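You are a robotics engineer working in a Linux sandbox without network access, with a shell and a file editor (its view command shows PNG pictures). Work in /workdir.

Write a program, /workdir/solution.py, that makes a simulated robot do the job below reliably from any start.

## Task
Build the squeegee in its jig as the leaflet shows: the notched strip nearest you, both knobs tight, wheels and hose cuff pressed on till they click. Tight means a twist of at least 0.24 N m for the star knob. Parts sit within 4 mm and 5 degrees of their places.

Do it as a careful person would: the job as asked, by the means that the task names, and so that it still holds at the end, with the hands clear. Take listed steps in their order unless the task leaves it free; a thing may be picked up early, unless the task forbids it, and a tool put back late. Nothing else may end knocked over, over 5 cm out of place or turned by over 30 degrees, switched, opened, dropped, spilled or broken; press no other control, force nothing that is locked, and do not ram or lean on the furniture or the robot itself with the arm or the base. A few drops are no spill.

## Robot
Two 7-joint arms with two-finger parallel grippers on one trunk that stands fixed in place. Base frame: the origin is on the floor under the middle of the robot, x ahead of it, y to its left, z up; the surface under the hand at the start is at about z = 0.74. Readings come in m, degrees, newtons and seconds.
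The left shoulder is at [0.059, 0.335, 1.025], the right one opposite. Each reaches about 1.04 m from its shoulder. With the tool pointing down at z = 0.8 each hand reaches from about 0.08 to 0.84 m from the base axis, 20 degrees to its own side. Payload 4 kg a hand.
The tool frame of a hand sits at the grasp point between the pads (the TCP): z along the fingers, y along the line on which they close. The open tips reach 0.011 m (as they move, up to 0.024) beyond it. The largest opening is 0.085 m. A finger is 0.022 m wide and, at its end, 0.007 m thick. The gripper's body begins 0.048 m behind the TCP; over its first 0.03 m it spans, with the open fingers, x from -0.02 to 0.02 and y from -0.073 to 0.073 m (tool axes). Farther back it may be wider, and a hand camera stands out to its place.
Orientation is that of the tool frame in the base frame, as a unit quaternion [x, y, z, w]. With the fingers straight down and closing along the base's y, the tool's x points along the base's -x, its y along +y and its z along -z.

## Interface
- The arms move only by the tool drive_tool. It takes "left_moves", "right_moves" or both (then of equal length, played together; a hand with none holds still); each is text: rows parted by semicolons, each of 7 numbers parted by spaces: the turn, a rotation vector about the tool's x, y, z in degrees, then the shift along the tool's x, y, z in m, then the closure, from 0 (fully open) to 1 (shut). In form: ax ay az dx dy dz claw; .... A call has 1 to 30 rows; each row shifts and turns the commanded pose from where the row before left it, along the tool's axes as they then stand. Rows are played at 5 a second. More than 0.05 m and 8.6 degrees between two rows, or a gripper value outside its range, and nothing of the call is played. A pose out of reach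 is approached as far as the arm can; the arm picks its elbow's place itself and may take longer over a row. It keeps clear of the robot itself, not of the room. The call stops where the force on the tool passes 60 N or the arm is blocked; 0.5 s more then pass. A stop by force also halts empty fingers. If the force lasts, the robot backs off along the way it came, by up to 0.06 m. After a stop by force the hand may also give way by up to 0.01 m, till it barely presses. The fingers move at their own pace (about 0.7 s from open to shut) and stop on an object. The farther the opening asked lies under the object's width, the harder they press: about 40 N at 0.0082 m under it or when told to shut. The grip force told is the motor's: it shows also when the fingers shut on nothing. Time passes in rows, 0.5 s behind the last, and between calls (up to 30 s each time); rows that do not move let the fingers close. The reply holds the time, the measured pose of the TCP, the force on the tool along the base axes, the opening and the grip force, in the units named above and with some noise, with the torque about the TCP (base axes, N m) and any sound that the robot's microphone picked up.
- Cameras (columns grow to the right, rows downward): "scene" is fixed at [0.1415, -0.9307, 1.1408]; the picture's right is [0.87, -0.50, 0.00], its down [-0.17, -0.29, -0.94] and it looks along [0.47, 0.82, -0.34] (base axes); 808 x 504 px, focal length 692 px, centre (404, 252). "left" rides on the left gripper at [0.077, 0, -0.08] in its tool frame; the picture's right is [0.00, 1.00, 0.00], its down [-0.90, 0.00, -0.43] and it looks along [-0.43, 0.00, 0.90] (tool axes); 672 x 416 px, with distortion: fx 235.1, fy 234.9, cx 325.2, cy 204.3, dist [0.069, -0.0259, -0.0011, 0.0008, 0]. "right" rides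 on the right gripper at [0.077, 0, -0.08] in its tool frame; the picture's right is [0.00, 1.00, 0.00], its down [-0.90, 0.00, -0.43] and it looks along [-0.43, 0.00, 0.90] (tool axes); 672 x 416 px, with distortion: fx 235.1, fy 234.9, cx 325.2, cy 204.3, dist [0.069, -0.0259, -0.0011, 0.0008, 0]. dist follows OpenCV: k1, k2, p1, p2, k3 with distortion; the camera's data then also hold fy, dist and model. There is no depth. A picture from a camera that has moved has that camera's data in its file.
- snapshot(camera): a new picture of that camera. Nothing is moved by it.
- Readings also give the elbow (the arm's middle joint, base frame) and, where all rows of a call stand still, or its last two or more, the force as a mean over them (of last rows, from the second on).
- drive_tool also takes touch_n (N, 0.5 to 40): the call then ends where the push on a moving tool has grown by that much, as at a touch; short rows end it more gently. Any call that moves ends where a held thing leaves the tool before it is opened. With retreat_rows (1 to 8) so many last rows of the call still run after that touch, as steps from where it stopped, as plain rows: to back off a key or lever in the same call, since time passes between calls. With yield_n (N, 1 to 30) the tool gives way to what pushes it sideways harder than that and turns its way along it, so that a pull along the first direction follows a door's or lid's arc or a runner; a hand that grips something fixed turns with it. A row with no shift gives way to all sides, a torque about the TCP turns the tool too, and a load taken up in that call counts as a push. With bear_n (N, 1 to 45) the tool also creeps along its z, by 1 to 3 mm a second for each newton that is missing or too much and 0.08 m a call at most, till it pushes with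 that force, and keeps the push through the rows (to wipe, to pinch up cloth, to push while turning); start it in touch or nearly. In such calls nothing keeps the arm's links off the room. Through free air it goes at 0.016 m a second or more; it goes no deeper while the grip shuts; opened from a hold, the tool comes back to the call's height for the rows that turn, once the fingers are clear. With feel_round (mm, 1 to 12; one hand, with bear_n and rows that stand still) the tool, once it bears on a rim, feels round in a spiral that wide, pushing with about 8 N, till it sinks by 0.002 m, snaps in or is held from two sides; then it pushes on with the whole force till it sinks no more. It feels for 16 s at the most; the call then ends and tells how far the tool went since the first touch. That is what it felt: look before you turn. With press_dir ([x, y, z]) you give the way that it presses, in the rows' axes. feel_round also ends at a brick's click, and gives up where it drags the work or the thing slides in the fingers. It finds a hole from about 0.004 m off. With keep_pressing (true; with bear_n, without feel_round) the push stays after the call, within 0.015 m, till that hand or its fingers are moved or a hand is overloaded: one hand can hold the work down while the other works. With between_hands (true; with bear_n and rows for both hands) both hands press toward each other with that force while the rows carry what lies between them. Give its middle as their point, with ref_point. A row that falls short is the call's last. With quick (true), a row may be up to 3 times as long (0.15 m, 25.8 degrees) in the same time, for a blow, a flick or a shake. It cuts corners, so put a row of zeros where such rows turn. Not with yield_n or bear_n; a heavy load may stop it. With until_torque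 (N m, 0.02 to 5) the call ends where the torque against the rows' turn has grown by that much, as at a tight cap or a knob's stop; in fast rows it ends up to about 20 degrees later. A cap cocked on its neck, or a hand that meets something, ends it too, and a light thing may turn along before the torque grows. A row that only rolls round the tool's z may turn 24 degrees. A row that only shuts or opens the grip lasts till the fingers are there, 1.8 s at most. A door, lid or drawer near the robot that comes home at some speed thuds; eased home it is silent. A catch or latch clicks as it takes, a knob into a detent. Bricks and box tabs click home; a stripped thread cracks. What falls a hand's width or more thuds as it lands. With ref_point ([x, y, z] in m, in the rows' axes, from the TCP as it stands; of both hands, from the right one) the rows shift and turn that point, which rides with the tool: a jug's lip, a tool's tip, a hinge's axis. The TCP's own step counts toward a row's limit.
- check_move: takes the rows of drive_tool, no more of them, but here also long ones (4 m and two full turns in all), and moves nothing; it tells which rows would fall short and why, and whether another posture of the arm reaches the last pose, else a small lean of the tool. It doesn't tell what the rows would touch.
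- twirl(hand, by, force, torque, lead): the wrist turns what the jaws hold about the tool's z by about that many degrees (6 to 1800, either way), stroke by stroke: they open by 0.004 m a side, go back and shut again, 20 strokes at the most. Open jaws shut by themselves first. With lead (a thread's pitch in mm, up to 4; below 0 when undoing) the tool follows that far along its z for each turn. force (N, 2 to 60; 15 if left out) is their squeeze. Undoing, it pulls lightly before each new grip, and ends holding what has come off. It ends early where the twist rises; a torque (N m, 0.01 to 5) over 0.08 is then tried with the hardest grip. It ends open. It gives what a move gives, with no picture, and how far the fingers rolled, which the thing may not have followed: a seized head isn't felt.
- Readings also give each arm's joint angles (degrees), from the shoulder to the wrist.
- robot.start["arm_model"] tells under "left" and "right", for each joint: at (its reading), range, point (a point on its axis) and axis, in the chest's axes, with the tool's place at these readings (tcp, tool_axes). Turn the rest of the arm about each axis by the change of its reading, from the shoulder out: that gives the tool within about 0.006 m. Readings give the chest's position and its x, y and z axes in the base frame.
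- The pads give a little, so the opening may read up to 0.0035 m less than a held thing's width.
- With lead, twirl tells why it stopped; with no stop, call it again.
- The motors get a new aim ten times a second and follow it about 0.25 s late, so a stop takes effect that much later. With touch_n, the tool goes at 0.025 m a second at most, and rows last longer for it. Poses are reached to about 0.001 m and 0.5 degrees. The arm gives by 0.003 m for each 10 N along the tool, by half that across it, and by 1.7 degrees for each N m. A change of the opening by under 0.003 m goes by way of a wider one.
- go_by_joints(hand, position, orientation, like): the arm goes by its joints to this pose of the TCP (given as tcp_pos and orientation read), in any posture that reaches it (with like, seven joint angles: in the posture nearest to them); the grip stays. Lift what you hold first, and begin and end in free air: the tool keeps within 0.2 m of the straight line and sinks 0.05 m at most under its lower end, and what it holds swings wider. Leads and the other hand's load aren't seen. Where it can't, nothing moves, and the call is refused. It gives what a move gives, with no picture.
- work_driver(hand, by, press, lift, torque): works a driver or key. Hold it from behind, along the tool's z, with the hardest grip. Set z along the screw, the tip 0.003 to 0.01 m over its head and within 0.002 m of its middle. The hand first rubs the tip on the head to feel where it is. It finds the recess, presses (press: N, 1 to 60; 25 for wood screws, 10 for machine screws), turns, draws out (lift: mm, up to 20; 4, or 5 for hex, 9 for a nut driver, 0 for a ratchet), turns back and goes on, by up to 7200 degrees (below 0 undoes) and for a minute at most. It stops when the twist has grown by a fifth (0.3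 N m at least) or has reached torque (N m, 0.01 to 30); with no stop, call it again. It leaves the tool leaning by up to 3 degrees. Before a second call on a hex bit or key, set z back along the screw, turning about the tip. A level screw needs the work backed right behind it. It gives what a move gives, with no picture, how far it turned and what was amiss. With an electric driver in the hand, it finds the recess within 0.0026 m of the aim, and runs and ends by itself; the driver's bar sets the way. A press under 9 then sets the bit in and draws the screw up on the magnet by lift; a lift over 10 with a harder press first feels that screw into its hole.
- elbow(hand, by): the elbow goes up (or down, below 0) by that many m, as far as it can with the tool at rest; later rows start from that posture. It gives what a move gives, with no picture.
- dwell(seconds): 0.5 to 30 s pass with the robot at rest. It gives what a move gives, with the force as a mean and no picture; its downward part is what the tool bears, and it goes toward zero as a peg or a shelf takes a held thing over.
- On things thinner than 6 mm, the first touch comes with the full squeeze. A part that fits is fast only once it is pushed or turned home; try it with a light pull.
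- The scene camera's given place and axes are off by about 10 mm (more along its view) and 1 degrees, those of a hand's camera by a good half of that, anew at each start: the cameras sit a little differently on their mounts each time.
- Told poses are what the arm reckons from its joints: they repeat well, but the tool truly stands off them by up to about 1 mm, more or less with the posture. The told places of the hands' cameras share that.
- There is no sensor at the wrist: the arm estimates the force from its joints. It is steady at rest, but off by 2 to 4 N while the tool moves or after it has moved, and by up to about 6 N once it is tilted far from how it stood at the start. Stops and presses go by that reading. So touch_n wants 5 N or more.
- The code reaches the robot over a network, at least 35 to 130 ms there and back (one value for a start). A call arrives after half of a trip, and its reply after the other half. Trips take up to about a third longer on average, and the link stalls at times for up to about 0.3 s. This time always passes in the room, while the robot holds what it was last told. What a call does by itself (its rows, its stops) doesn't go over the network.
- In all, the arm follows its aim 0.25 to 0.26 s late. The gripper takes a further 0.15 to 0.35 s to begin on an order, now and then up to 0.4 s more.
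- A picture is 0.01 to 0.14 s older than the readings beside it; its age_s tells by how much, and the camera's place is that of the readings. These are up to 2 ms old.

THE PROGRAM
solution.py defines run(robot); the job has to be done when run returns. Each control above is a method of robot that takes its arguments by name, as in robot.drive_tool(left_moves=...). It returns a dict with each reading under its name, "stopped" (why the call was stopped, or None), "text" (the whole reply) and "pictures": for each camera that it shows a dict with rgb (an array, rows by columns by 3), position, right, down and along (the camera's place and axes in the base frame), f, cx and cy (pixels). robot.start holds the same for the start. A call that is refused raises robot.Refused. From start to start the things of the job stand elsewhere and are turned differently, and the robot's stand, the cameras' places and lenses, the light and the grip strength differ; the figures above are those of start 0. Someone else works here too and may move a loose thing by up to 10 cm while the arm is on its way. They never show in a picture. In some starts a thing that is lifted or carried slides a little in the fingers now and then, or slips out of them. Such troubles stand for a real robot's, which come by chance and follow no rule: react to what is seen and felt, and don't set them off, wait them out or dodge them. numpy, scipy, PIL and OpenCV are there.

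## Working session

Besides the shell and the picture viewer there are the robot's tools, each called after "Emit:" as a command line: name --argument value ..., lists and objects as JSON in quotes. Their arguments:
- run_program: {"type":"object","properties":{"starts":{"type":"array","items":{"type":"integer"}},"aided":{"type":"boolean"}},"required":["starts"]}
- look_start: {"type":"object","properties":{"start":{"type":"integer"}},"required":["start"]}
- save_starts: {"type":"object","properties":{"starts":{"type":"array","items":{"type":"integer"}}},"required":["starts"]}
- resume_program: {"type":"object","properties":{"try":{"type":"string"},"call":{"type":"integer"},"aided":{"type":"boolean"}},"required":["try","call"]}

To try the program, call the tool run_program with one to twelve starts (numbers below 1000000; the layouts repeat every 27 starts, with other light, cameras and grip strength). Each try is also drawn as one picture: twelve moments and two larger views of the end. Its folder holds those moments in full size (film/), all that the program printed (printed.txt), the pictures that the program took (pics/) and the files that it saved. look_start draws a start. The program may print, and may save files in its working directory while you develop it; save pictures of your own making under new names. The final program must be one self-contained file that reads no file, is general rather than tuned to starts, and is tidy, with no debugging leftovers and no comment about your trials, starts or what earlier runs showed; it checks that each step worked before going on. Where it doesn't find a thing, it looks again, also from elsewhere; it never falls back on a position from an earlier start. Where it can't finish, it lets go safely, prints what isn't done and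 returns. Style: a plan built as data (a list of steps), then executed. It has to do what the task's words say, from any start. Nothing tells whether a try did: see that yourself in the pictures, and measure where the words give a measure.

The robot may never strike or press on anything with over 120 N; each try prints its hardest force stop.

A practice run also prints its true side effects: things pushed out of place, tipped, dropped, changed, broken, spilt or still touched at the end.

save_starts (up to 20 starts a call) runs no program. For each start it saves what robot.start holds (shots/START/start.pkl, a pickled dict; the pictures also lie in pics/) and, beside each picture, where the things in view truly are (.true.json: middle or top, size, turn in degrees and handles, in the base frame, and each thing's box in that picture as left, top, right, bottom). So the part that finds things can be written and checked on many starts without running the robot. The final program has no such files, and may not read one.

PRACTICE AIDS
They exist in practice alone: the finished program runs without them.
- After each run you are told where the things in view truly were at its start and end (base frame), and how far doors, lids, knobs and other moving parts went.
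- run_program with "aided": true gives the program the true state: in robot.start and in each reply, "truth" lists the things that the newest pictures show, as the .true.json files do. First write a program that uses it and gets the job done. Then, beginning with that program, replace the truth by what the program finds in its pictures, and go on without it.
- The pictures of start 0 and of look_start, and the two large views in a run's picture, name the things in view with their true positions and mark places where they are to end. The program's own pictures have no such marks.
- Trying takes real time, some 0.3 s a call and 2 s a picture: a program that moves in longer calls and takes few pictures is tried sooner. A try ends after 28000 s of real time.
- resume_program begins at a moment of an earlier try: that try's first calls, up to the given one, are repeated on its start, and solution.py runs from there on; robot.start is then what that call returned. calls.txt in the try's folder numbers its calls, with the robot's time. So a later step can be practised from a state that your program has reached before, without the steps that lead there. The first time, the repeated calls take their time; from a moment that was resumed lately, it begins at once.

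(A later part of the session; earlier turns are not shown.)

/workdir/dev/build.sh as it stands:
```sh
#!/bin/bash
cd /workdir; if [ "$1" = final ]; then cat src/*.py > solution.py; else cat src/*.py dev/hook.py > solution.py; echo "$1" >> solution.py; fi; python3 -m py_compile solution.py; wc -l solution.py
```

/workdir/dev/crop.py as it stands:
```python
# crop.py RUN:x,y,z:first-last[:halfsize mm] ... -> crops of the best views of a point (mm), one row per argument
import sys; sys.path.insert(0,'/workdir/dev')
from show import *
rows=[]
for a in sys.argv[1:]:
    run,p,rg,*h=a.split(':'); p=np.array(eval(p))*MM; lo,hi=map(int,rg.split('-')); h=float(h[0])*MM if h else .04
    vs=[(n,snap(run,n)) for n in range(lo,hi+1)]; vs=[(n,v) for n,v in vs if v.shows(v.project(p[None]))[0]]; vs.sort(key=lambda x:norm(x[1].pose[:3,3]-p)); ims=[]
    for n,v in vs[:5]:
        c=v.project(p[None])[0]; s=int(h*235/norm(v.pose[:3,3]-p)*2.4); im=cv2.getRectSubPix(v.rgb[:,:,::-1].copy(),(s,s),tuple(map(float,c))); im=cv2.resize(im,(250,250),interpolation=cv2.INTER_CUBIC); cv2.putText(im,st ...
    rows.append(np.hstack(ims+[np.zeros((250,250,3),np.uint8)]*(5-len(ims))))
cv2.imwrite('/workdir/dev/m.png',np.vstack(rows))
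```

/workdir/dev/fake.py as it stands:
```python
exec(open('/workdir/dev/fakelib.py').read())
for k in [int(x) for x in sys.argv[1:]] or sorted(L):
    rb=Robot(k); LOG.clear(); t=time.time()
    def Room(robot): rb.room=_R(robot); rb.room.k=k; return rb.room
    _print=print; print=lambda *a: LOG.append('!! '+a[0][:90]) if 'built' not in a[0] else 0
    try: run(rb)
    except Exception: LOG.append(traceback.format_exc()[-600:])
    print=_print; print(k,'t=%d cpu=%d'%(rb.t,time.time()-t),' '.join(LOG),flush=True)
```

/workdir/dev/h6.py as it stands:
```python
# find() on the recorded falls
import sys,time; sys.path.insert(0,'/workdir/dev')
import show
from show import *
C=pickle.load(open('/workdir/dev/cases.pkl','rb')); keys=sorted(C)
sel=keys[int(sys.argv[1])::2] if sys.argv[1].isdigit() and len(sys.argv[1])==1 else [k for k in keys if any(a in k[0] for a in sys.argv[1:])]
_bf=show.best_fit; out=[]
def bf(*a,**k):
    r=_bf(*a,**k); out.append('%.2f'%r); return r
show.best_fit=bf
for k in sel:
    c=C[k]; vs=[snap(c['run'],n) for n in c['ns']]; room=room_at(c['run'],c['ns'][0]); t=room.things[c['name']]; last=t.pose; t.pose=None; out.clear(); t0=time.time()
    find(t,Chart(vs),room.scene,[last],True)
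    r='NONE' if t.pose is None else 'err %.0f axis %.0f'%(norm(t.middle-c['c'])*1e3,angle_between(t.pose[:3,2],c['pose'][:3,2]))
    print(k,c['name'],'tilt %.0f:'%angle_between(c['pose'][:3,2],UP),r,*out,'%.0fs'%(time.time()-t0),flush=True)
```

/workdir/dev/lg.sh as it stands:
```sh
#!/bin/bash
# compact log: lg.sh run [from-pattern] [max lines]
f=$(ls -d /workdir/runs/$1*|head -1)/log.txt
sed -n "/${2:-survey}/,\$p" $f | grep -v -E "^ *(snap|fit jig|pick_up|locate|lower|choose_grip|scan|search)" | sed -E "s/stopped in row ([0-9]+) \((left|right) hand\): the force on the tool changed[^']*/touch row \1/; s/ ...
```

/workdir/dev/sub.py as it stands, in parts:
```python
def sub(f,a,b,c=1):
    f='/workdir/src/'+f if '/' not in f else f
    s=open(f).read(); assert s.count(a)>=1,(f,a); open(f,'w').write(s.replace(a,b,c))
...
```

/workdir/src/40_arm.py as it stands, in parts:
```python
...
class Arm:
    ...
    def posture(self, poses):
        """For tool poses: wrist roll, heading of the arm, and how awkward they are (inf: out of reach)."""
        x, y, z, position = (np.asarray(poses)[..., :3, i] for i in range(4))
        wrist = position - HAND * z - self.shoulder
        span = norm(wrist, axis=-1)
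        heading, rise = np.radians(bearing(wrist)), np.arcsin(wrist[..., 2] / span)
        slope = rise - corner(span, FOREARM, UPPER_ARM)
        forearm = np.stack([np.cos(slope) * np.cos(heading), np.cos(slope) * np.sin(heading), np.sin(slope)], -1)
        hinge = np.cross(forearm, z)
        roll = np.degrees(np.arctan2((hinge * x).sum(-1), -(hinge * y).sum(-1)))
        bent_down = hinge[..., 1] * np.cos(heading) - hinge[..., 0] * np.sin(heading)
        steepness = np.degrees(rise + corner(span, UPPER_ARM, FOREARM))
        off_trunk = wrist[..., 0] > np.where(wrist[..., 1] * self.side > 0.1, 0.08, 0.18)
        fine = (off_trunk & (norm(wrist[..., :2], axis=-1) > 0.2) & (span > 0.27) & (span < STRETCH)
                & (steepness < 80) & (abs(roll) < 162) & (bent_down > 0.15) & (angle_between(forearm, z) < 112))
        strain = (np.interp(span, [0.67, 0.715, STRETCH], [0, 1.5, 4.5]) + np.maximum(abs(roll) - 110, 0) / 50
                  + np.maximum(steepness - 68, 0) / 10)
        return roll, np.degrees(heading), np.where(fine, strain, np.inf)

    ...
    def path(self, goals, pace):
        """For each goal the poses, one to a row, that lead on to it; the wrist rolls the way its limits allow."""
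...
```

```bash
cd /workdir; python3 - <<'EOF'
import sys; sys.path.insert(0,'dev')
from sub import *
sub('40_arm.py',"""                  + np.maximum(steepness - 68, 0) / 10)
""","""                  + np.maximum(steepness - 68, 0) / 10 + np.maximum(-self.side * np.degrees(heading) - 48, 0) / 5
                  + np.maximum(-self.side * position[..., 1] - 0.22, 0) * 25)
""")
EOF
( (timeout 280 python3 dev/fake.py 1 2 11 25 26 3 7) > dev/f1.txt 2>&1 & (timeout 500 python3 dev/fake2.py "first knob" "turn(y=-90)" 18) > dev/f2.txt 2>&1; wait; cat dev/f1.txt; echo; cat dev/f2.txt) | grep -v "^   aim\|^   goal" | cut -c1-260
```

```text
1 t=498 cpu=52 fr:L0.0 nost:L0.0 plst:L0.0 co:R0.0 fikn:R1.2 DOWN[ 69. -38.] fikn:R0.0 sekn:R0.0 fiwh:R0.0 sewh:R0.0 DOWN[ 47. -13.] sewh:L0.0 cu:L0.0
2 t=524 cpu=54 nost:L1.0 DOWN[68. 28.] fr:R0.0 nost:L1.0 HAND[ 611.   59.  962. -165.   45.   -0.] g0.0 plst:L0.0 co:R0.0 fikn:R0.0 sekn:R0.0 fiwh:R1.2 DOWN[ 69. -35.] fiwh:R0.0 sewh:R0.0 cu:L0.0
11 t=677 cpu=58 plst:L0.0 DOWN[48. 32.] fr:L0.0 nost:L0.5/tight5 HAND[450.  58. 962. 180.  45.  -0.] g0.0(7s) DOWN[50. 10.] nost:L0.0 plst:L0.0 co:R0.0/tight3 DOWN[55. -7.] co:L0.0 fikn:R0.0 sekn:R0.0 DOWN[ 50. -15.] sekn:L0.0 fiwh:R0.0 sewh:R2.4/tight5 DOWN[5
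25 t=681 cpu=59 cu:L1.2 DOWN[74. 18.] nost:L0.0 DOWN[47.  5.] fr:R0.0 nost:R0.0 plst:L0.0 DOWN[52. 10.] plst:R0.0 co:R0.0 fikn:R2.4 DOWN[ 67. -34.] fikn:R0.0 sekn:R0.0 DOWN[ 50. -15.] sekn:L0.0 fiwh:R2.4 DOWN[ 57. -12.] fiwh:R0.0 sewh:R0.0 DOWN[ 50. -15.] sewh

21 cpu=17 at [ 427. -414.] -174 fikn:R0.0/tight3 DOWN[ 48. -41.] fikn:R3.6 DOWN[ 48. -47.] fikn:R0.0 OK
16 cpu=16 at [687. 379.] 38 fikn:L0.0 DOWN[67. 39.] fikn:L3.6 DOWN[64. 41.] fikn:L0.0 OK
26 cpu=14 at [310. 319.] -167 fikn:L1.8 DOWN[45. 25.] fikn:R3.6 DOWN[47. 18.] fikn:L0.0 OK
18 cpu=17 at [ 634. -283.] 130 fikn:R0.0 DOWN[ 65. -37.] fikn:R3.6 DOWN[ 64. -42.] fikn:R0.0 OK
1 cpu=17 at [441. -72.] -169 fikn:L0.0 DOWN[46. -6.] fikn:L3.6 DOWN[47. -3.] fikn:R0.0 OK
13 cpu=14 at [382. 163.] 52 fikn:L3.6 DOWN[43. 12.] fikn:R0.0 OK
7 cpu=15 at [477. 449.] 173 fikn:L0.0 DOWN[51. 44.] fikn:L3.6 DOWN[52. 11.] fikn:R0.0 OK
15 cpu=14 at [ 493. -317.] 79 fikn:R5.4/tight5 DOWN[ 51. -39.] fikn:R0.0 OK
21 cpu=13 at [448.  -5.] 140 fikn:R5.4 DOWN[46. -7.] fikn:R0.0 OK
13 cpu=14 at [468.  75.] -58 fikn:R5.4/tight3 DOWN[ 42. -26.] fikn:R3.6 DOWN[ 43. -27.] fikn:R0.0 OK
19 cpu=10 at [ 720. -238.] 44 fikn:R0.0 DOWN[ 67. -27.] fikn:R3.6 DOWN[ 67. -30.] fikn:R0.0 OK
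10 cpu=15 at [354. 311.] 103 fikn:L5.4 DOWN[43. 11.] fikn:R0.0 OK
8 cpu=17 
6 cpu=13 at [383. -34.] 106 fikn:R3.6 DOWN[45. -1.] fikn:R0.0 OK
17 cpu=14 at [339. -97.] -108 fikn:L5.4 DOWN[ 45. -11.] fikn:R0.0 OK
6 cpu=13 at [363.  61.] -72 fikn:R5.4 DOWN[50.  6.] fikn:R0.0 OK
23 cpu=14 at [415. 389.] -48 fikn:L3.6 DOWN[47. 35.] fikn:L0.0 OK
17 cpu=14 at [356. 121.] 153 fikn:L0.0 DOWN[39. 11.] fikn:L3.6 DOWN[38. 15.] fikn:L0.0 OK
```

```bash
cd /workdir; dev/build.sh 'DROPS=3; OFFSET=2.5; TRIES=5'; rm -rf dev/src_v3; cp -r src dev/src_v3
```

```text
1741 solution.py
```

Emit:
run_program --starts '[15,17,18,21,3,7]' --aided true

```text
start 15: the program ran to its end; ended at 1401 s after 537 calls; force stops 0; side effects: none; picture: runs/021_start15/film.png
truly, at the start (base frame, m): squeegee frame middle [0.48, -0.006, 0.758], turned -92.0 degrees; notched rubber strip middle [0.518, 0.255, 0.767], turned -2.0 degrees; plain rubber strip middle [0.522, 0.401, 0.761], turned -175.0 degrees; squeegee cover middle [0.486, -0.315, 0.755], turned -180.0 degrees; star knob middle [0.607, -0.53, 0.751], turned 83.0 degrees; star knob middle [0.698, -0.367, 0.751], turned -97.0 degrees; bumper wheel middle [0.674, -0.493, 0.747], turned -41.0 degrees; bumper wheel middle [0.64, -0.212, 0.747], turned -2.0 degrees; hose cuff middle [0.528, 0.518, 0.762], turned 106.0 degrees; strip rack middle [0.519, 0.286, 0.752], turned -2.0 degrees
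truly, at the end (base frame, m): squeegee frame middle [0.587, -0.011, 0.79], turned -90.0 degrees; notched rubber strip middle [0.58, -0.01, 0.771], turned -90.0 degrees; squeegee cover middle [0.593, -0.011, 0.799], turned -90.0 degrees; star knob middle [0.598, 0.084, 0.81], turned 48.0 degrees; star knob middle [0.595, -0.106, 0.81], turned -132.0 degrees; bumper wheel middle [0.577, 0.169, 0.792], turned -8.0 degrees; bumper wheel middle [0.576, -0.191, 0.792], turned 82.0 degrees; hose cuff middle [0.604, -0.011, 0.821], turned 103.0 degrees; strip rack middle [0.519, 0.286, 0.752], turned -2.0 degrees
Trying to put the notched strip into the near slot: the notched strip slipped out of the fingers.
Trying to put the notched strip into the near slot: the notched strip slipped out of the fingers.
(injected drop: plain strip)
Trying to put the plain strip into the far slot: the plain strip slipped out of the fingers.
(injected drop: first wheel)
Trying to press the first wheel on: the first wheel slipped out of the fingers.
The squeegee is built.
calls 537 pictures 163 t 1401.1 cpu 160

start 17: the program ran to its end; ended at 958 s after 473 calls; force stops 0; side effects: none; picture: runs/021_start17/film.png
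truly, at the start (base frame, m): squeegee frame middle [0.474, 0.072, 0.758], turned -93.0 degrees; notched rubber strip middle [0.638, 0.237, 0.766], turned 90.0 degrees; plain rubber strip middle [0.514, 0.461, 0.767], turned 11.0 degrees; squeegee cover middle [0.529, -0.2, 0.755], turned 177.0 degrees; star knob middle [0.379, -0.073, 0.751], turned 2.0 degrees; star knob middle [0.589, -0.395, 0.751], turned -2.0 degrees; bumper wheel middle [0.463, -0.405, 0.747], turned 102.0 degrees; bumper wheel middle [0.439, -0.296, 0.747], turned -115.0 degrees; hose cuff middle [0.442, 0.583, 0.762], turned 172.0 degrees; strip rack middle [0.518, 0.438, 0.752], turned 11.0 degrees
truly, at the end (base frame, m): squeegee frame middle [0.589, 0.09, 0.79], turned -90.0 degrees; notched rubber strip middle [0.581, 0.089, 0.771], turned -90.0 degrees; squeegee cover middle [0.596, 0.09, 0.799], turned -90.0 degrees; star knob middle [0.379, -0.073, 0.751], turned 2.0 degrees; star knob middle [0.601, -0.095, 0.797], turned 1.0 degrees; bumper wheel middle [0.463, -0.405, 0.747], turned 102.0 degrees; bumper wheel middle [0.439, -0.296, 0.747], turned -115.0 degrees; hose cuff middle [0.442, 0.583, 0.762], turned 172.0 degrees; strip rack middle [0.518, 0.438, 0.752], turned 11.0 degrees
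(injected drop: notched strip)
Trying to put the notched strip into the near slot: the notched strip slipped out of the fingers.
(injected drop: cover)
Trying to lay the cover on: the cover slipped out of the fingers.
(injected drop: first knob)
Trying to screw the first knob tight: the first knob slipped out of the fingers.
Trying to screw the first knob tight: there is no way to grip the second knob.
Trying to screw the first knob tight: there is no way to grip the second knob.
Trying to screw the first knob tight: there is no way to grip the second knob.
Trying to screw the first knob tight: there is no way to grip the second knob.
Not done: screw the first knob tight; screw the second knob tight; press the first wheel on; press the second wheel on; press the hose cuff on.
calls 473 pictures 161 t 957.7 cpu 330

start 18: the program ran to its end; ended at 1355 s after 502 calls; force stops 0; side effects: none; picture: runs/021_start18/film.png
truly, at the start (base frame, m): squeegee frame middle [0.403, 0.0, 0.758], turned -104.0 degrees; notched rubber strip middle [0.507, 0.251, 0.767], turned 4.0 degrees; plain rubber strip middle [0.504, 0.305, 0.767], turned 4.0 degrees; squeegee cover middle [0.493, -0.334, 0.755], turned -174.0 degrees; star knob middle [0.538, -0.531, 0.751], turned -124.0 degrees; star knob middle [0.485, -0.47, 0.751], turned 177.0 degrees; bumper wheel middle [0.661, -0.15, 0.747], turned -28.0 degrees; bumper wheel middle [0.469, -0.539, 0.747], turned 3.0 degrees; hose cuff middle [0.394, 0.392, 0.762], turned 160.0 degrees; strip rack middle [0.505, 0.281, 0.752], turned 4.0 degrees; leaflet middle [0.83, -0.078, 0.873], turned -97.0 degrees
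truly, at the end (base frame, m): squeegee frame middle [0.537, -0.01, 0.79], turned -90.0 degrees; notched rubber strip middle [0.53, -0.011, 0.771], turned -90.0 degrees; squeegee cover middle [0.544, -0.009, 0.799], turned -90.0 degrees; star knob middle [0.546, 0.083, 0.81], turned -149.0 degrees; star knob middle [0.546, -0.103, 0.81], turned 140.0 degrees; bumper wheel middle [0.527, 0.17, 0.792], turned -27.0 degrees; bumper wheel middle [0.527, -0.19, 0.792], turned 26.0 degrees; hose cuff middle [0.554, -0.009, 0.821], turned 162.0 degrees; strip rack middle [0.505, 0.281, 0.752], turned 3.0 degrees
(injected drop: frame)
Trying to lay the frame into the jig: the frame slipped out of the fingers.
(injected drop: notched strip)
Trying to put the notched strip into the near slot: the notched strip slipped out of the fingers.
(injected drop: first wheel)
Trying to press the first wheel on: the first wheel slipped out of the fingers.
The squeegee is built.
calls 502 pictures 146 t 1355.2 cpu 137

start 21: the program ran to its end; ended at 1140 s after 483 calls; force stops 0; side effects: none; picture: runs/021_start21/film.png
truly, at the start (base frame, m): squeegee frame middle [0.454, -0.063, 0.758], turned -90.0 degrees; notched rubber strip middle [0.53, 0.205, 0.767], turned -3.0 degrees; plain rubber strip middle [0.533, 0.259, 0.767], turned -3.0 degrees; squeegee cover middle [0.486, -0.327, 0.755], turned 0.0 degrees; star knob middle [0.426, -0.46, 0.751], turned 165.0 degrees; star knob middle [0.519, -0.41, 0.751], turned -153.0 degrees; bumper wheel middle [0.669, -0.106, 0.747], turned -73.0 degrees; bumper wheel middle [0.734, -0.311, 0.747], turned -11.0 degrees; hose cuff middle [0.505, 0.408, 0.762], turned -4.0 degrees; strip rack middle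 [0.532, 0.236, 0.752], turned -3.0 degrees
truly, at the end (base frame, m): squeegee frame middle [0.537, -0.06, 0.79], turned -90.0 degrees; notched rubber strip middle [0.53, -0.06, 0.771], turned -90.0 degrees; squeegee cover middle [0.544, -0.06, 0.799], turned -90.0 degrees; star knob middle [0.546, -0.153, 0.81], turned 148.0 degrees; star knob middle [0.595, -0.234, 0.752], turned 135.0 degrees; bumper wheel middle [0.669, -0.106, 0.747], turned -73.0 degrees; bumper wheel middle [0.734, -0.311, 0.747], turned -11.0 degrees; hose cuff middle [0.505, 0.408, 0.762], turned -4.0 degrees; strip rack middle [0.532, 0.235, 0.752], turned -3.0 degrees
(injected drop: first knob)
Trying to screw the first knob tight: the first knob slipped out of the fingers.
(injected drop: second knob)
Trying to screw the second knob tight: the second knob slipped out of the fingers.
Trying to screw the second knob tight: there is no way to grip the second knob.
Trying to screw the second knob tight: there is no way to grip the second knob.
Trying to screw the second knob tight: there is no way to grip the second knob.
Trying to screw the second knob tight: there is no way to grip the second knob.
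Not done: screw the second knob tight; press the first wheel on; press the second wheel on; press the hose cuff on.
calls 483 pictures 154 t 1139.8 cpu 242

start 3: the program ran to its end; ended at 1473 s after 561 calls; force stops 0; side effects: none; picture: runs/021_start3/film.png
truly, at the start (base frame, m): squeegee frame middle [0.342, -0.13, 0.758], turned 97.0 degrees; notched rubber strip middle [0.421, 0.192, 0.767], turned -2.0 degrees; plain rubber strip middle [0.426, 0.129, 0.761], turned -177.0 degrees; squeegee cover middle [0.679, -0.506, 0.755], turned 110.0 degrees; star knob middle [0.535, -0.308, 0.751], turned -58.0 degrees; star knob middle [0.453, -0.566, 0.751], turned 80.0 degrees; bumper wheel middle [0.457, -0.368, 0.747], turned -135.0 degrees; bumper wheel middle [0.564, -0.125, 0.747], turned 130.0 degrees; hose cuff middle [0.423, 0.342, 0.762], turned 179.0 degrees; strip rack middle [0.422, 0.223, 0.752], turned -2.0 degrees; leaflet middle [0.767, 0.007, 0.873], turned -78.0 degrees
truly, at the end (base frame, m): squeegee frame middle [0.487, -0.11, 0.79], turned -90.0 degrees; notched rubber strip middle [0.48, -0.11, 0.771], turned -90.0 degrees; squeegee cover middle [0.494, -0.11, 0.799], turned -90.0 degrees; star knob middle [0.498, -0.204, 0.81], turned -1.0 degrees; star knob middle [0.498, -0.015, 0.81], turned 49.0 degrees; bumper wheel middle [0.476, -0.29, 0.792], turned -118.0 degrees; bumper wheel middle [0.477, 0.07, 0.792], turned -140.0 degrees; hose cuff middle [0.504, -0.11, 0.821], turned -179.0 degrees; strip rack middle [0.422, 0.223, 0.752], turned -2.0 degrees
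(injected drop: first knob)
Trying to screw the first knob tight: the first knob slipped out of the fingers.
(injected drop: second knob)
Trying to screw the second knob tight: the second knob slipped out of the fingers.
(injected drop: cuff)
Trying to press the hose cuff on: the cuff slipped out of the fingers.
The squeegee is built.
calls 561 pictures 152 t 1473.1 cpu 204

start 7: the program ran to its end; ended at 1396 s after 532 calls; force stops 0; side effects: none; picture: runs/021_start7/film.png
truly, at the start (base frame, m): squeegee frame middle [0.511, 0.02, 0.758], turned 101.0 degrees; notched rubber strip middle [0.651, 0.296, 0.767], turned -6.0 degrees; plain rubber strip middle [0.656, 0.349, 0.767], turned -6.0 degrees; squeegee cover middle [0.558, -0.28, 0.755], turned 177.0 degrees; star knob middle [0.503, -0.469, 0.751], turned -20.0 degrees; star knob middle [0.75, -0.274, 0.751], turned 168.0 degrees; bumper wheel middle [0.64, -0.385, 0.747], turned 69.0 degrees; bumper wheel middle [0.865, -0.354, 0.747], turned 82.0 degrees; hose cuff middle [0.626, 0.484, 0.762], turned 106.0 degrees; strip rack middle [0.654, 0.326, 0.752], turned -6.0 degrees
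truly, at the end (base frame, m): squeegee frame middle [0.638, -0.011, 0.79], turned -90.0 degrees; notched rubber strip middle [0.631, -0.012, 0.771], turned -91.0 degrees; squeegee cover middle [0.644, -0.01, 0.799], turned -90.0 degrees; star knob middle [0.647, 0.082, 0.81], turned -137.0 degrees; star knob middle [0.646, -0.104, 0.81], turned 142.0 degrees; bumper wheel middle [0.629, 0.169, 0.792], turned 63.0 degrees; bumper wheel middle [0.627, -0.191, 0.792], turned 64.0 degrees; hose cuff middle [0.655, -0.01, 0.821], turned 108.0 degrees; strip rack middle [0.654, 0.325, 0.752], turned -6.0 degrees
(injected drop: cover)
Trying to lay the cover on: the cover slipped out of the fingers.
(injected drop: second wheel)
Trying to press the second wheel on: the second wheel slipped out of the fingers.
(injected drop: cuff)
Trying to press the hose cuff on: the cuff slipped out of the fingers.
The squeegee is built.
calls 532 pictures 150 t 1395.9 cpu 148
```

```bash
cd /workdir; python3 dev/crop.py 021_start17:601,-95,797:145-161:60 021_start21:595,-234,752:138-154:60; dev/lg.sh 021_start15 "install notched" 200 | grep -v "fit \(second\|first\)\|fit cuff\|fit cover\|fit plain" | grep -vE "fit .* 0\.[0-6]" | awk '!s[$0]++' | head -28
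```

```text
 install notched strip (t=151.1)
 misfit [416.23 4. ] [-275.36 -73.53 -3.97 -0.27 -0.24 88.17]
 put_in notched strip (t=151.1)
 take notched strip (t=151.1)
 -> left [518.56 265.63 805.82 177.91 -0.09 -0.3 ] cost 0.0 True open 0.021 []
 close_on left notched strip (t=164.3)
 bring_in left notched strip (t=170.6)
 [88 left t=177.2] [572.8 57.9 907.1] F [1.0, 0.5, -0.6] w 0.0 ['stopped in row 9 (left hand): the held thing left the tool; the commanded pose is now
 TROUBLE the notched strip slipped out of the fingers
 withdraw (t=177.2)
 [89 left t=178.2] [572.4 58.1 906.4] F [0.3, 0.0, -2.2] w 0.0 ['stopped in row 1 (left hand): the held thing left the tool; the commanded pose is now
 take_stock (t=228.7)
 install notched strip (t=228.7)
 misfit [130.03 52.29] [-54.4 -46.8 34.57 89.69 11.24 23.82]
 put_in notched strip (t=228.7)
 take notched strip (t=228.7)
 -> left [498.31 97.14 785.9 112.15 0.37 13.91] cost 0.5 False open 0.055 []
 close_on left notched strip (t=254.6)
 hand_over left (t=261.6)
 close_on right notched strip (t=276.7)
 bring_in right notched strip (t=290.7)
 line_up right frame (t=300.7)
 -> in hand [-0.17 0.84 -5.24 1.47 -0.45 0.13] move [ 1.19 -0.88 -53.47 0.7 1.39 -0.26]
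 slot right (t=303.3)
 [156 right t=304.1] [591.3 -10.3 863.1] F [1.9, -0.3, -0.3] w 0.0092 []
 [157 right t=304.9] [592.1 -9.1 863.2] F [0.8, -1.7, -0.2] w 0.0092 []
 [158 right t=305.7] [590.2 -8.9 863.2] F [1.0, 0.6, 0.5] w 0.0092 []
 [159 right t=312.3] [590.5 -5.7 837. ] F [1.5, -0.6, 1.1] w 0.0092 []
```

View /workdir/dev/m.png

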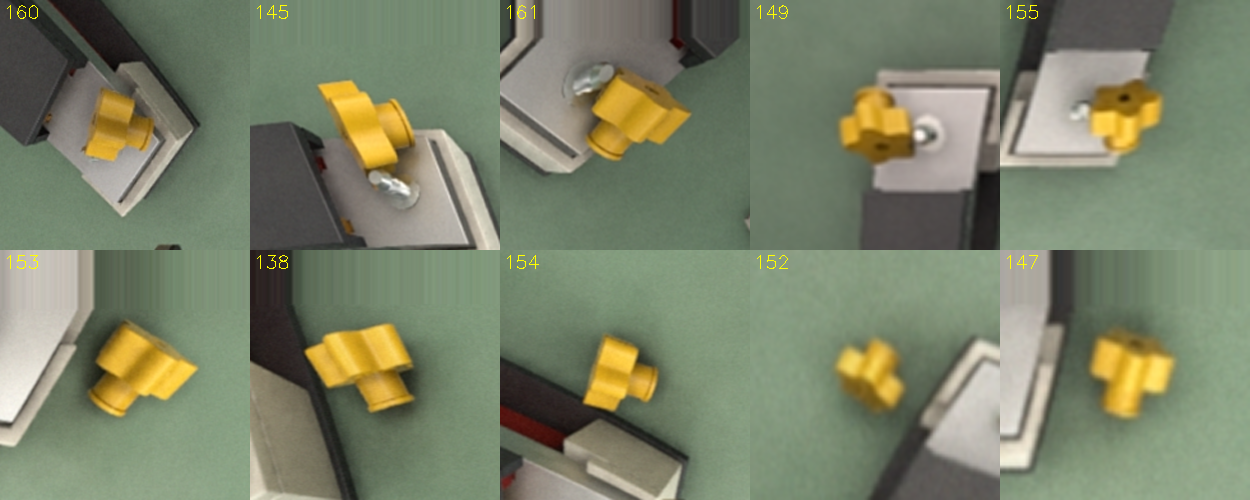

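```bash
cd /workdir; wc -l src/*; cat src/10_geometry.py src/20_shapes.py
```

```text
   99 src/10_geometry.py
  202 src/20_shapes.py
  195 src/30_vision.py
  287 src/35_search.py
  160 src/40_arm.py
   62 src/45_grips.py
  252 src/50_room.py
  174 src/60_handling.py
  221 src/70_job.py
 1652 total
"""Builds the squeegee in its jig with two arms and their hand cameras.

The parts are known by their shapes. They are found in the pictures by colour and
outline, measured by fitting their edges, and put together in the order of PLAN.
Poses are 4 x 4 matrices in the base frame; lengths are in m, angles in degrees.
"""
import heapq
from collections import namedtuple
from functools import cached_property, lru_cache, partial
from itertools import islice, product

import cv2
import numpy as np
from numpy.linalg import inv, norm
from scipy.sparse.csgraph import connected_components
from scipy.spatial import KDTree
from scipy.spatial.transform import Rotation

MM = 0.001
TABLE = 0.74
UP = np.array([0.0, 0.0, 1.0])


class Trouble(Exception):
    """A step did not work out."""


# ---------------------------------------------------------------- poses

def shift(x=0.0, y=0.0, z=0.0):
    pose = np.eye(4)
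    pose[:3, 3] = x, y, z
    return pose


def turn(x=0.0, y=0.0, z=0.0):
    """The pose that turns by this rotation vector."""
    pose = np.eye(4)
    pose[:3, :3] = cv2.Rodrigues(np.radians([x, y, z]))[0]
    return pose


def raised(pose, height):
    return shift(z=height) @ pose


def rotation_vector(pose):
    return Rotation.from_matrix(pose[:3, :3]).as_rotvec(degrees=True)


def carry(pose, points):
    """Points given in the frame of a pose (or of each of several), in the frame that the pose is given in."""
    if pose.ndim == 3:
        return points @ pose[:, :3, :3].transpose(0, 2, 1) + pose[:, None, :3, 3]
    return np.asarray(points) @ pose[:3, :3].T + pose[:3, 3]


def nudged(pose, step):
    """The pose shifted by step[:3] and turned by step[3:] about its origin, along the base axes."""
    out = turn(*step[3:]) @ pose
    out[:3, 3] = pose[:3, 3] + step[:3]
    return out


def offset(pose, other):
    """The step that takes a pose to the other one (see nudged)."""
    return np.r_[other[:3, 3] - pose[:3, 3], rotation_vector(other @ inv(pose))]


def unit(vectors):
    return vectors / np.maximum(norm(vectors, axis=-1, keepdims=True), 1e-12)


def wrap(angle):
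    return (angle + 180.0) % 360.0 - 180.0


def bearing(vector):
    return np.degrees(np.arctan2(vector[..., 1], vector[..., 0]))


def angle_between(a, b):
    return np.degrees(np.arccos(np.clip((unit(a) * unit(b)).sum(-1), -1, 1)))


def grid(xs, ys, zs):
    return np.array(list(product(xs, ys, zs)), float)


def tool_pose(position, twist, lean=(0.0, 0.0)):
    """A tool that points down, twisted about the vertical, then leaned about its own x and y."""
    return shift(*position) @ turn(z=twist) @ turn(y=180) @ turn(*lean)


def tool_coordinates(pose):
    """Position, twist and lean of a tool pose, as six numbers (see tool_pose)."""
    swing = unit(np.cross(-UP, pose[:3, 2])) * angle_between(-UP, pose[:3, 2])
    upright = (turn(*-swing) @ pose)[:3, :3]
    return np.r_[pose[:3, 3], bearing(-upright[:, 0]), (swing @ upright)[:2]]


# ---------------------------------------------------------------- shapes
# Sizes in mm. x runs along a part, y to its convex side, z up from its underside.

ARC = 0.6

# Mixes of red, green and blue in which a face stands out from what lies behind it.
LIGHT, DARK = (0.5, 0, 0.5), (0, -1, 0)
YELLOW, RED, BLUE = (0.3, 0.5, -0.8), (0.8, -0.8, 0), (-0.5, -0.4, 0.9)


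def sag(x):
    """How far the squeegee's centre line has bent away, this far from its middle."""
    return np.sqrt(ARC ** 2 - np.minimum(np.square(x), 0.06)) - ARC


def on_arc(x, y, z):
    """The pose x mm along the centre line, y mm beside it and z mm over it."""
    return shift(x * MM, sag(x * MM) + y * MM, z * MM) @ turn(z=-np.degrees(np.arcsin(x * MM / ARC)))


def spaced(low, high, spacing):
    """Even points from low to high, the ends included."""
    return np.linspace(low, high, int(np.ceil((high - low) / spacing)) + 1)


class Box:
    """A block, or a hole in one. Its edges are looked for only if it has a tone."""

    def __init__(self, x, y, z, tone=None, hole=False):
        self.low, self.high = np.sort([x, y, z]).T * MM
        self.tone, self.hole = tone, hole

    def gaps(self, x, y, z):
        return [np.maximum(low - v, v - high) for low, high, v in zip(self.low, self.high, (x, y, z))]

    def skin(self, spacing):
        points = grid(*(spaced(low, high, spacing) for low, high in zip(self.low, self.high)))
        return points[np.max(self.gaps(*points.T), 0) > -1e-6]

    def edges(self):
        """Points on the edges, each with the normals of its two faces."""
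        for along, a, b in ((0, 2, 1), (1, 2, 0), (2, 0, 1)):
            length = self.high[along] - self.low[along]
            marks = spaced(self.low[along], self.high[along], 6 * MM if length > 0.06 else 3 * MM)
            for side_a, side_b in product((-1, 1), repeat=2):
                if not self.hole or (a, side_a) == (2, 1):
                    first, second = np.eye(3)[a] * side_a, np.eye(3)[b] * side_b
                    for mark in (marks[1:] + marks[:-1]) / 2:
                        point = np.where(first + second > 0, self.high, self.low)
                        point[along] = mark
                        yield point, first, -second if self.hole else second


class Post:
    """An upright cylinder on the centre line, or a bore; it may have five lobes."""

    def __init__(self, radius, z, x=0, tone=None, hole=False, lobes=0):
        self.radius, self.z, self.x, self.lobes = radius * MM, np.multiply(z, MM), x * MM, lobes * MM
        self.tone, self.hole = tone, hole

    def gaps(self, x, y, z):
        radius = self.radius + (self.lobes and self.lobes * np.cos(5 * np.arctan2(y, x)))
        return [np.hypot(x - self.x, y) - radius, np.maximum(self.z[0] - z, z - self.z[1])]

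    def rim(self, spacing):
        angle = spaced(0, 2 * np.pi, min(spacing / self.radius, 0.5))[1:]
        out = np.c_[np.cos(angle), np.sin(angle), 0 * angle]
        radius, slope = self.radius + self.lobes * np.cos(5 * angle), -5 * self.lobes * np.sin(5 * angle)
        normals = unit(out * radius[:, None] - np.cross(UP, out) * slope[:, None])
        return out * radius[:, None] + [self.x, 0, 0], normals

    def skin(self, spacing):
        return np.vstack([self.rim(spacing)[0] + z * UP for z in spaced(*self.z, spacing)])

    def edges(self):
        points, normals = self.rim(2 * MM)
        flanks = (unit(normals + np.roll(normals, step, 0)) for step in (1, -1))
        for point, normal, before, after in zip(points, normals, *flanks):
            yield point + self.z[1] * UP, UP, -normal if self.hole else normal
            if not self.hole:
                yield point + self.z[0] * UP, -UP, normal
                yield from ((point + z * UP, before, after) for z in spaced(*self.z, 2.5 * MM)[1:-1])


class Shape:
    """A set of boxes and posts. A bent one follows the squeegee's arc; of a soft one only the outline shows."""

    def __init__(self, *pieces, bent=False, soft=False):
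        self.pieces, self.bent, self.soft = pieces, bent, soft
        self.solids = [piece for piece in pieces if not piece.hole]
        self.lathed = all(isinstance(piece, Post) and not piece.lobes for piece in pieces)

    def bend(self, points):
        return points + np.outer(sag(points[:, 0]) * self.bent, [0, 1, 0])

    def distance(self, points):
        """How far the points, in the shape's frame, lie outside of it."""
        x, y, z = np.moveaxis(points, -1, 0)
        y = y - sag(x) * self.bent
        gaps = (np.array(solid.gaps(x, y, z)) for solid in self.solids)
        return np.min([norm(np.maximum(gap, 0), axis=0) + np.minimum(gap.max(0), 0) for gap in gaps], 0)

    @cached_property
    def skin(self):
        """Points all over the surface."""
        return self.bend(np.vstack([solid.skin(max(6 * MM, norm(np.ptp(solid.skin(1), axis=0)) / 40))
                                    for solid in self.solids]))

    @cached_property
    def bounds(self):
        return self.skin.min(0), self.skin.max(0)

    @cached_property
    def edges(self):
        """Arrays of edge points, the normals of their two faces, their tones and whether they rim a hole."""
        rows = [(*edge, piece.tone, piece.hole) for piece in self.pieces if piece.tone for edge in piece.edges()]
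        points, first, second, tones, holes = map(np.array, zip(*rows))
        across = 0.3 * MM * (first - second)
        bare = np.minimum(*(self.distance(self.bend(points + step)) for step in (across, -across))) > 0
        slope = points[:, 0] / (ARC + sag(points[:, 0])) * self.bent
        first, second = (unit(normal + np.outer(slope * normal[:, 1], [1, 0, 0])) for normal in (first, second))
        return [array[bare | holes] for array in (self.bend(points), first, second, tones, holes)]


def both(size):
    return -size, size


def strip_shape(tone):
    return Shape(Box(both(150), both(4.5), (35, 43), tone), Box(both(150), both(1.7), (0, 35), tone),
                 bent=True, soft=True)


STUD, PIN, SLOT = 94, 179, 15
ENDS = (-1, 1)

JIG = Shape(Box(both(207), both(36), (0, 6), DARK),
            *(Box((162.4 * e, 207.1 * e), both(33), (6, 32), LIGHT) for e in ENDS),
            *(Box((201.4 * e, 207.1 * e), both(33), (32, 38), LIGHT) for e in ENDS),
            *(Box((175 * e, 201.4 * e), (27.3 * s, 33 * s), (32, 38), LIGHT) for e in ENDS for s in ENDS), bent=True)
FRAME = Shape(Box(both(200), both(26), (0, 12), LIGHT), Box(both(20), both(8), (0, 12), LIGHT, hole=True),
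              *(Box(both(151.5), (SLOT * s - 2.6, SLOT * s + 2.6), (0, 12), LIGHT, hole=True) for s in ENDS),
              *(Post(3, (12, 36), STUD * e) for e in ENDS), *(Post(4, (12, 33), PIN * e) for e in ENDS), bent=True)
NOTCHED, PLAIN = strip_shape(YELLOW), strip_shape(RED)
COVER = Shape(Box(both(155), both(26), (0, 15), DARK), Post(15.5, (15, 31)),
              Post(12, (15, 31), 0, LIGHT, hole=True),
              *(Post(4, (0, 15), STUD * e, LIGHT, hole=True) for e in ENDS), bent=True)
KNOB = Shape(Post(14.6, (11, 23), 0, YELLOW, lobes=2.7), Post(9, (0, 11), 0, YELLOW),
             Post(3.2, (0, 23), 0, YELLOW, hole=True), soft=True)
WHEEL = Shape(Post(22, (0, 12)), Post(15.6, (11.9, 13), 0, LIGHT), Post(4.5, (0, 13.8), 0, LIGHT, hole=True))
CUFF = Shape(Post(20.4, (0, 18), 0, BLUE), Post(17, (18, 44), 0, BLUE), Post(12.9, (0, 44), 0, BLUE, hole=True),
             soft=True)
STRIPS, ROUND = (NOTCHED, PLAIN), (KNOB, WHEEL, CUFF)
LEAFLET = Shape(Box(both(220), (-3, 70), (0, 335)))
RACK = Shape(Box(both(106), both(53), (0, 6)), *(Box((68 * e, 92 * e), both(42), (6, 25)) for e in ENDS))

WIDEST = 0.0853


def fingertip(opening):
    """How far the fingertips reach beyond the TCP at this opening."""
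    return np.interp(opening, [0.017, 0.034, 0.051, 0.068, 0.0853], [0.0242, 0.0232, 0.0208, 0.0167, 0.011])


def gripper(opening):
    """The hand in its tool frame: pads, fingers, knuckles, body and camera."""
    return gripper_of(round(opening / MM))


@lru_cache
def gripper_of(millimetres):
    gap, tip = millimetres / 2, fingertip(millimetres * MM) / MM
    pieces = []
    for s in ENDS:
        pieces += [Box(both(11), (gap * s, (gap + 7) * s), (tip - 38, tip)),
                   Box(both(9), ((gap + 7) * s, (gap + 13) * s), (tip - 38, tip - 10)),
                   Box(both(14), (gap * s, (gap + 26) * s), (tip - 62, tip - 38))]
    return Shape(*pieces, Box(both(20), both(gap + 31), (-85, -48)), Box(both(40), both(40), (-300, -80)),
                 Box((40, 105), both(25), (-125, -72)))


class Thing:
    """A shape somewhere in the room."""

    def __init__(self, name, shape, pose=None):
        self.name, self.shape, self.pose = name, shape, pose

    @property
    def middle(self):
        return carry(self.pose, np.mean(self.shape.bounds, 0))

    def distance(self, points, beyond=0.03):
        """How far the points lie from it; all greater distances are given as `beyond`."""
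        local = carry(inv(self.pose), points)
        low, high = self.shape.bounds
        near = ((local > low - beyond) & (local < high + beyond)).all(-1)
        distances = np.full(near.shape, float(beyond))
        if near.any():
            distances[near] = np.minimum(self.shape.distance(local[near]), beyond)
        return distances
```

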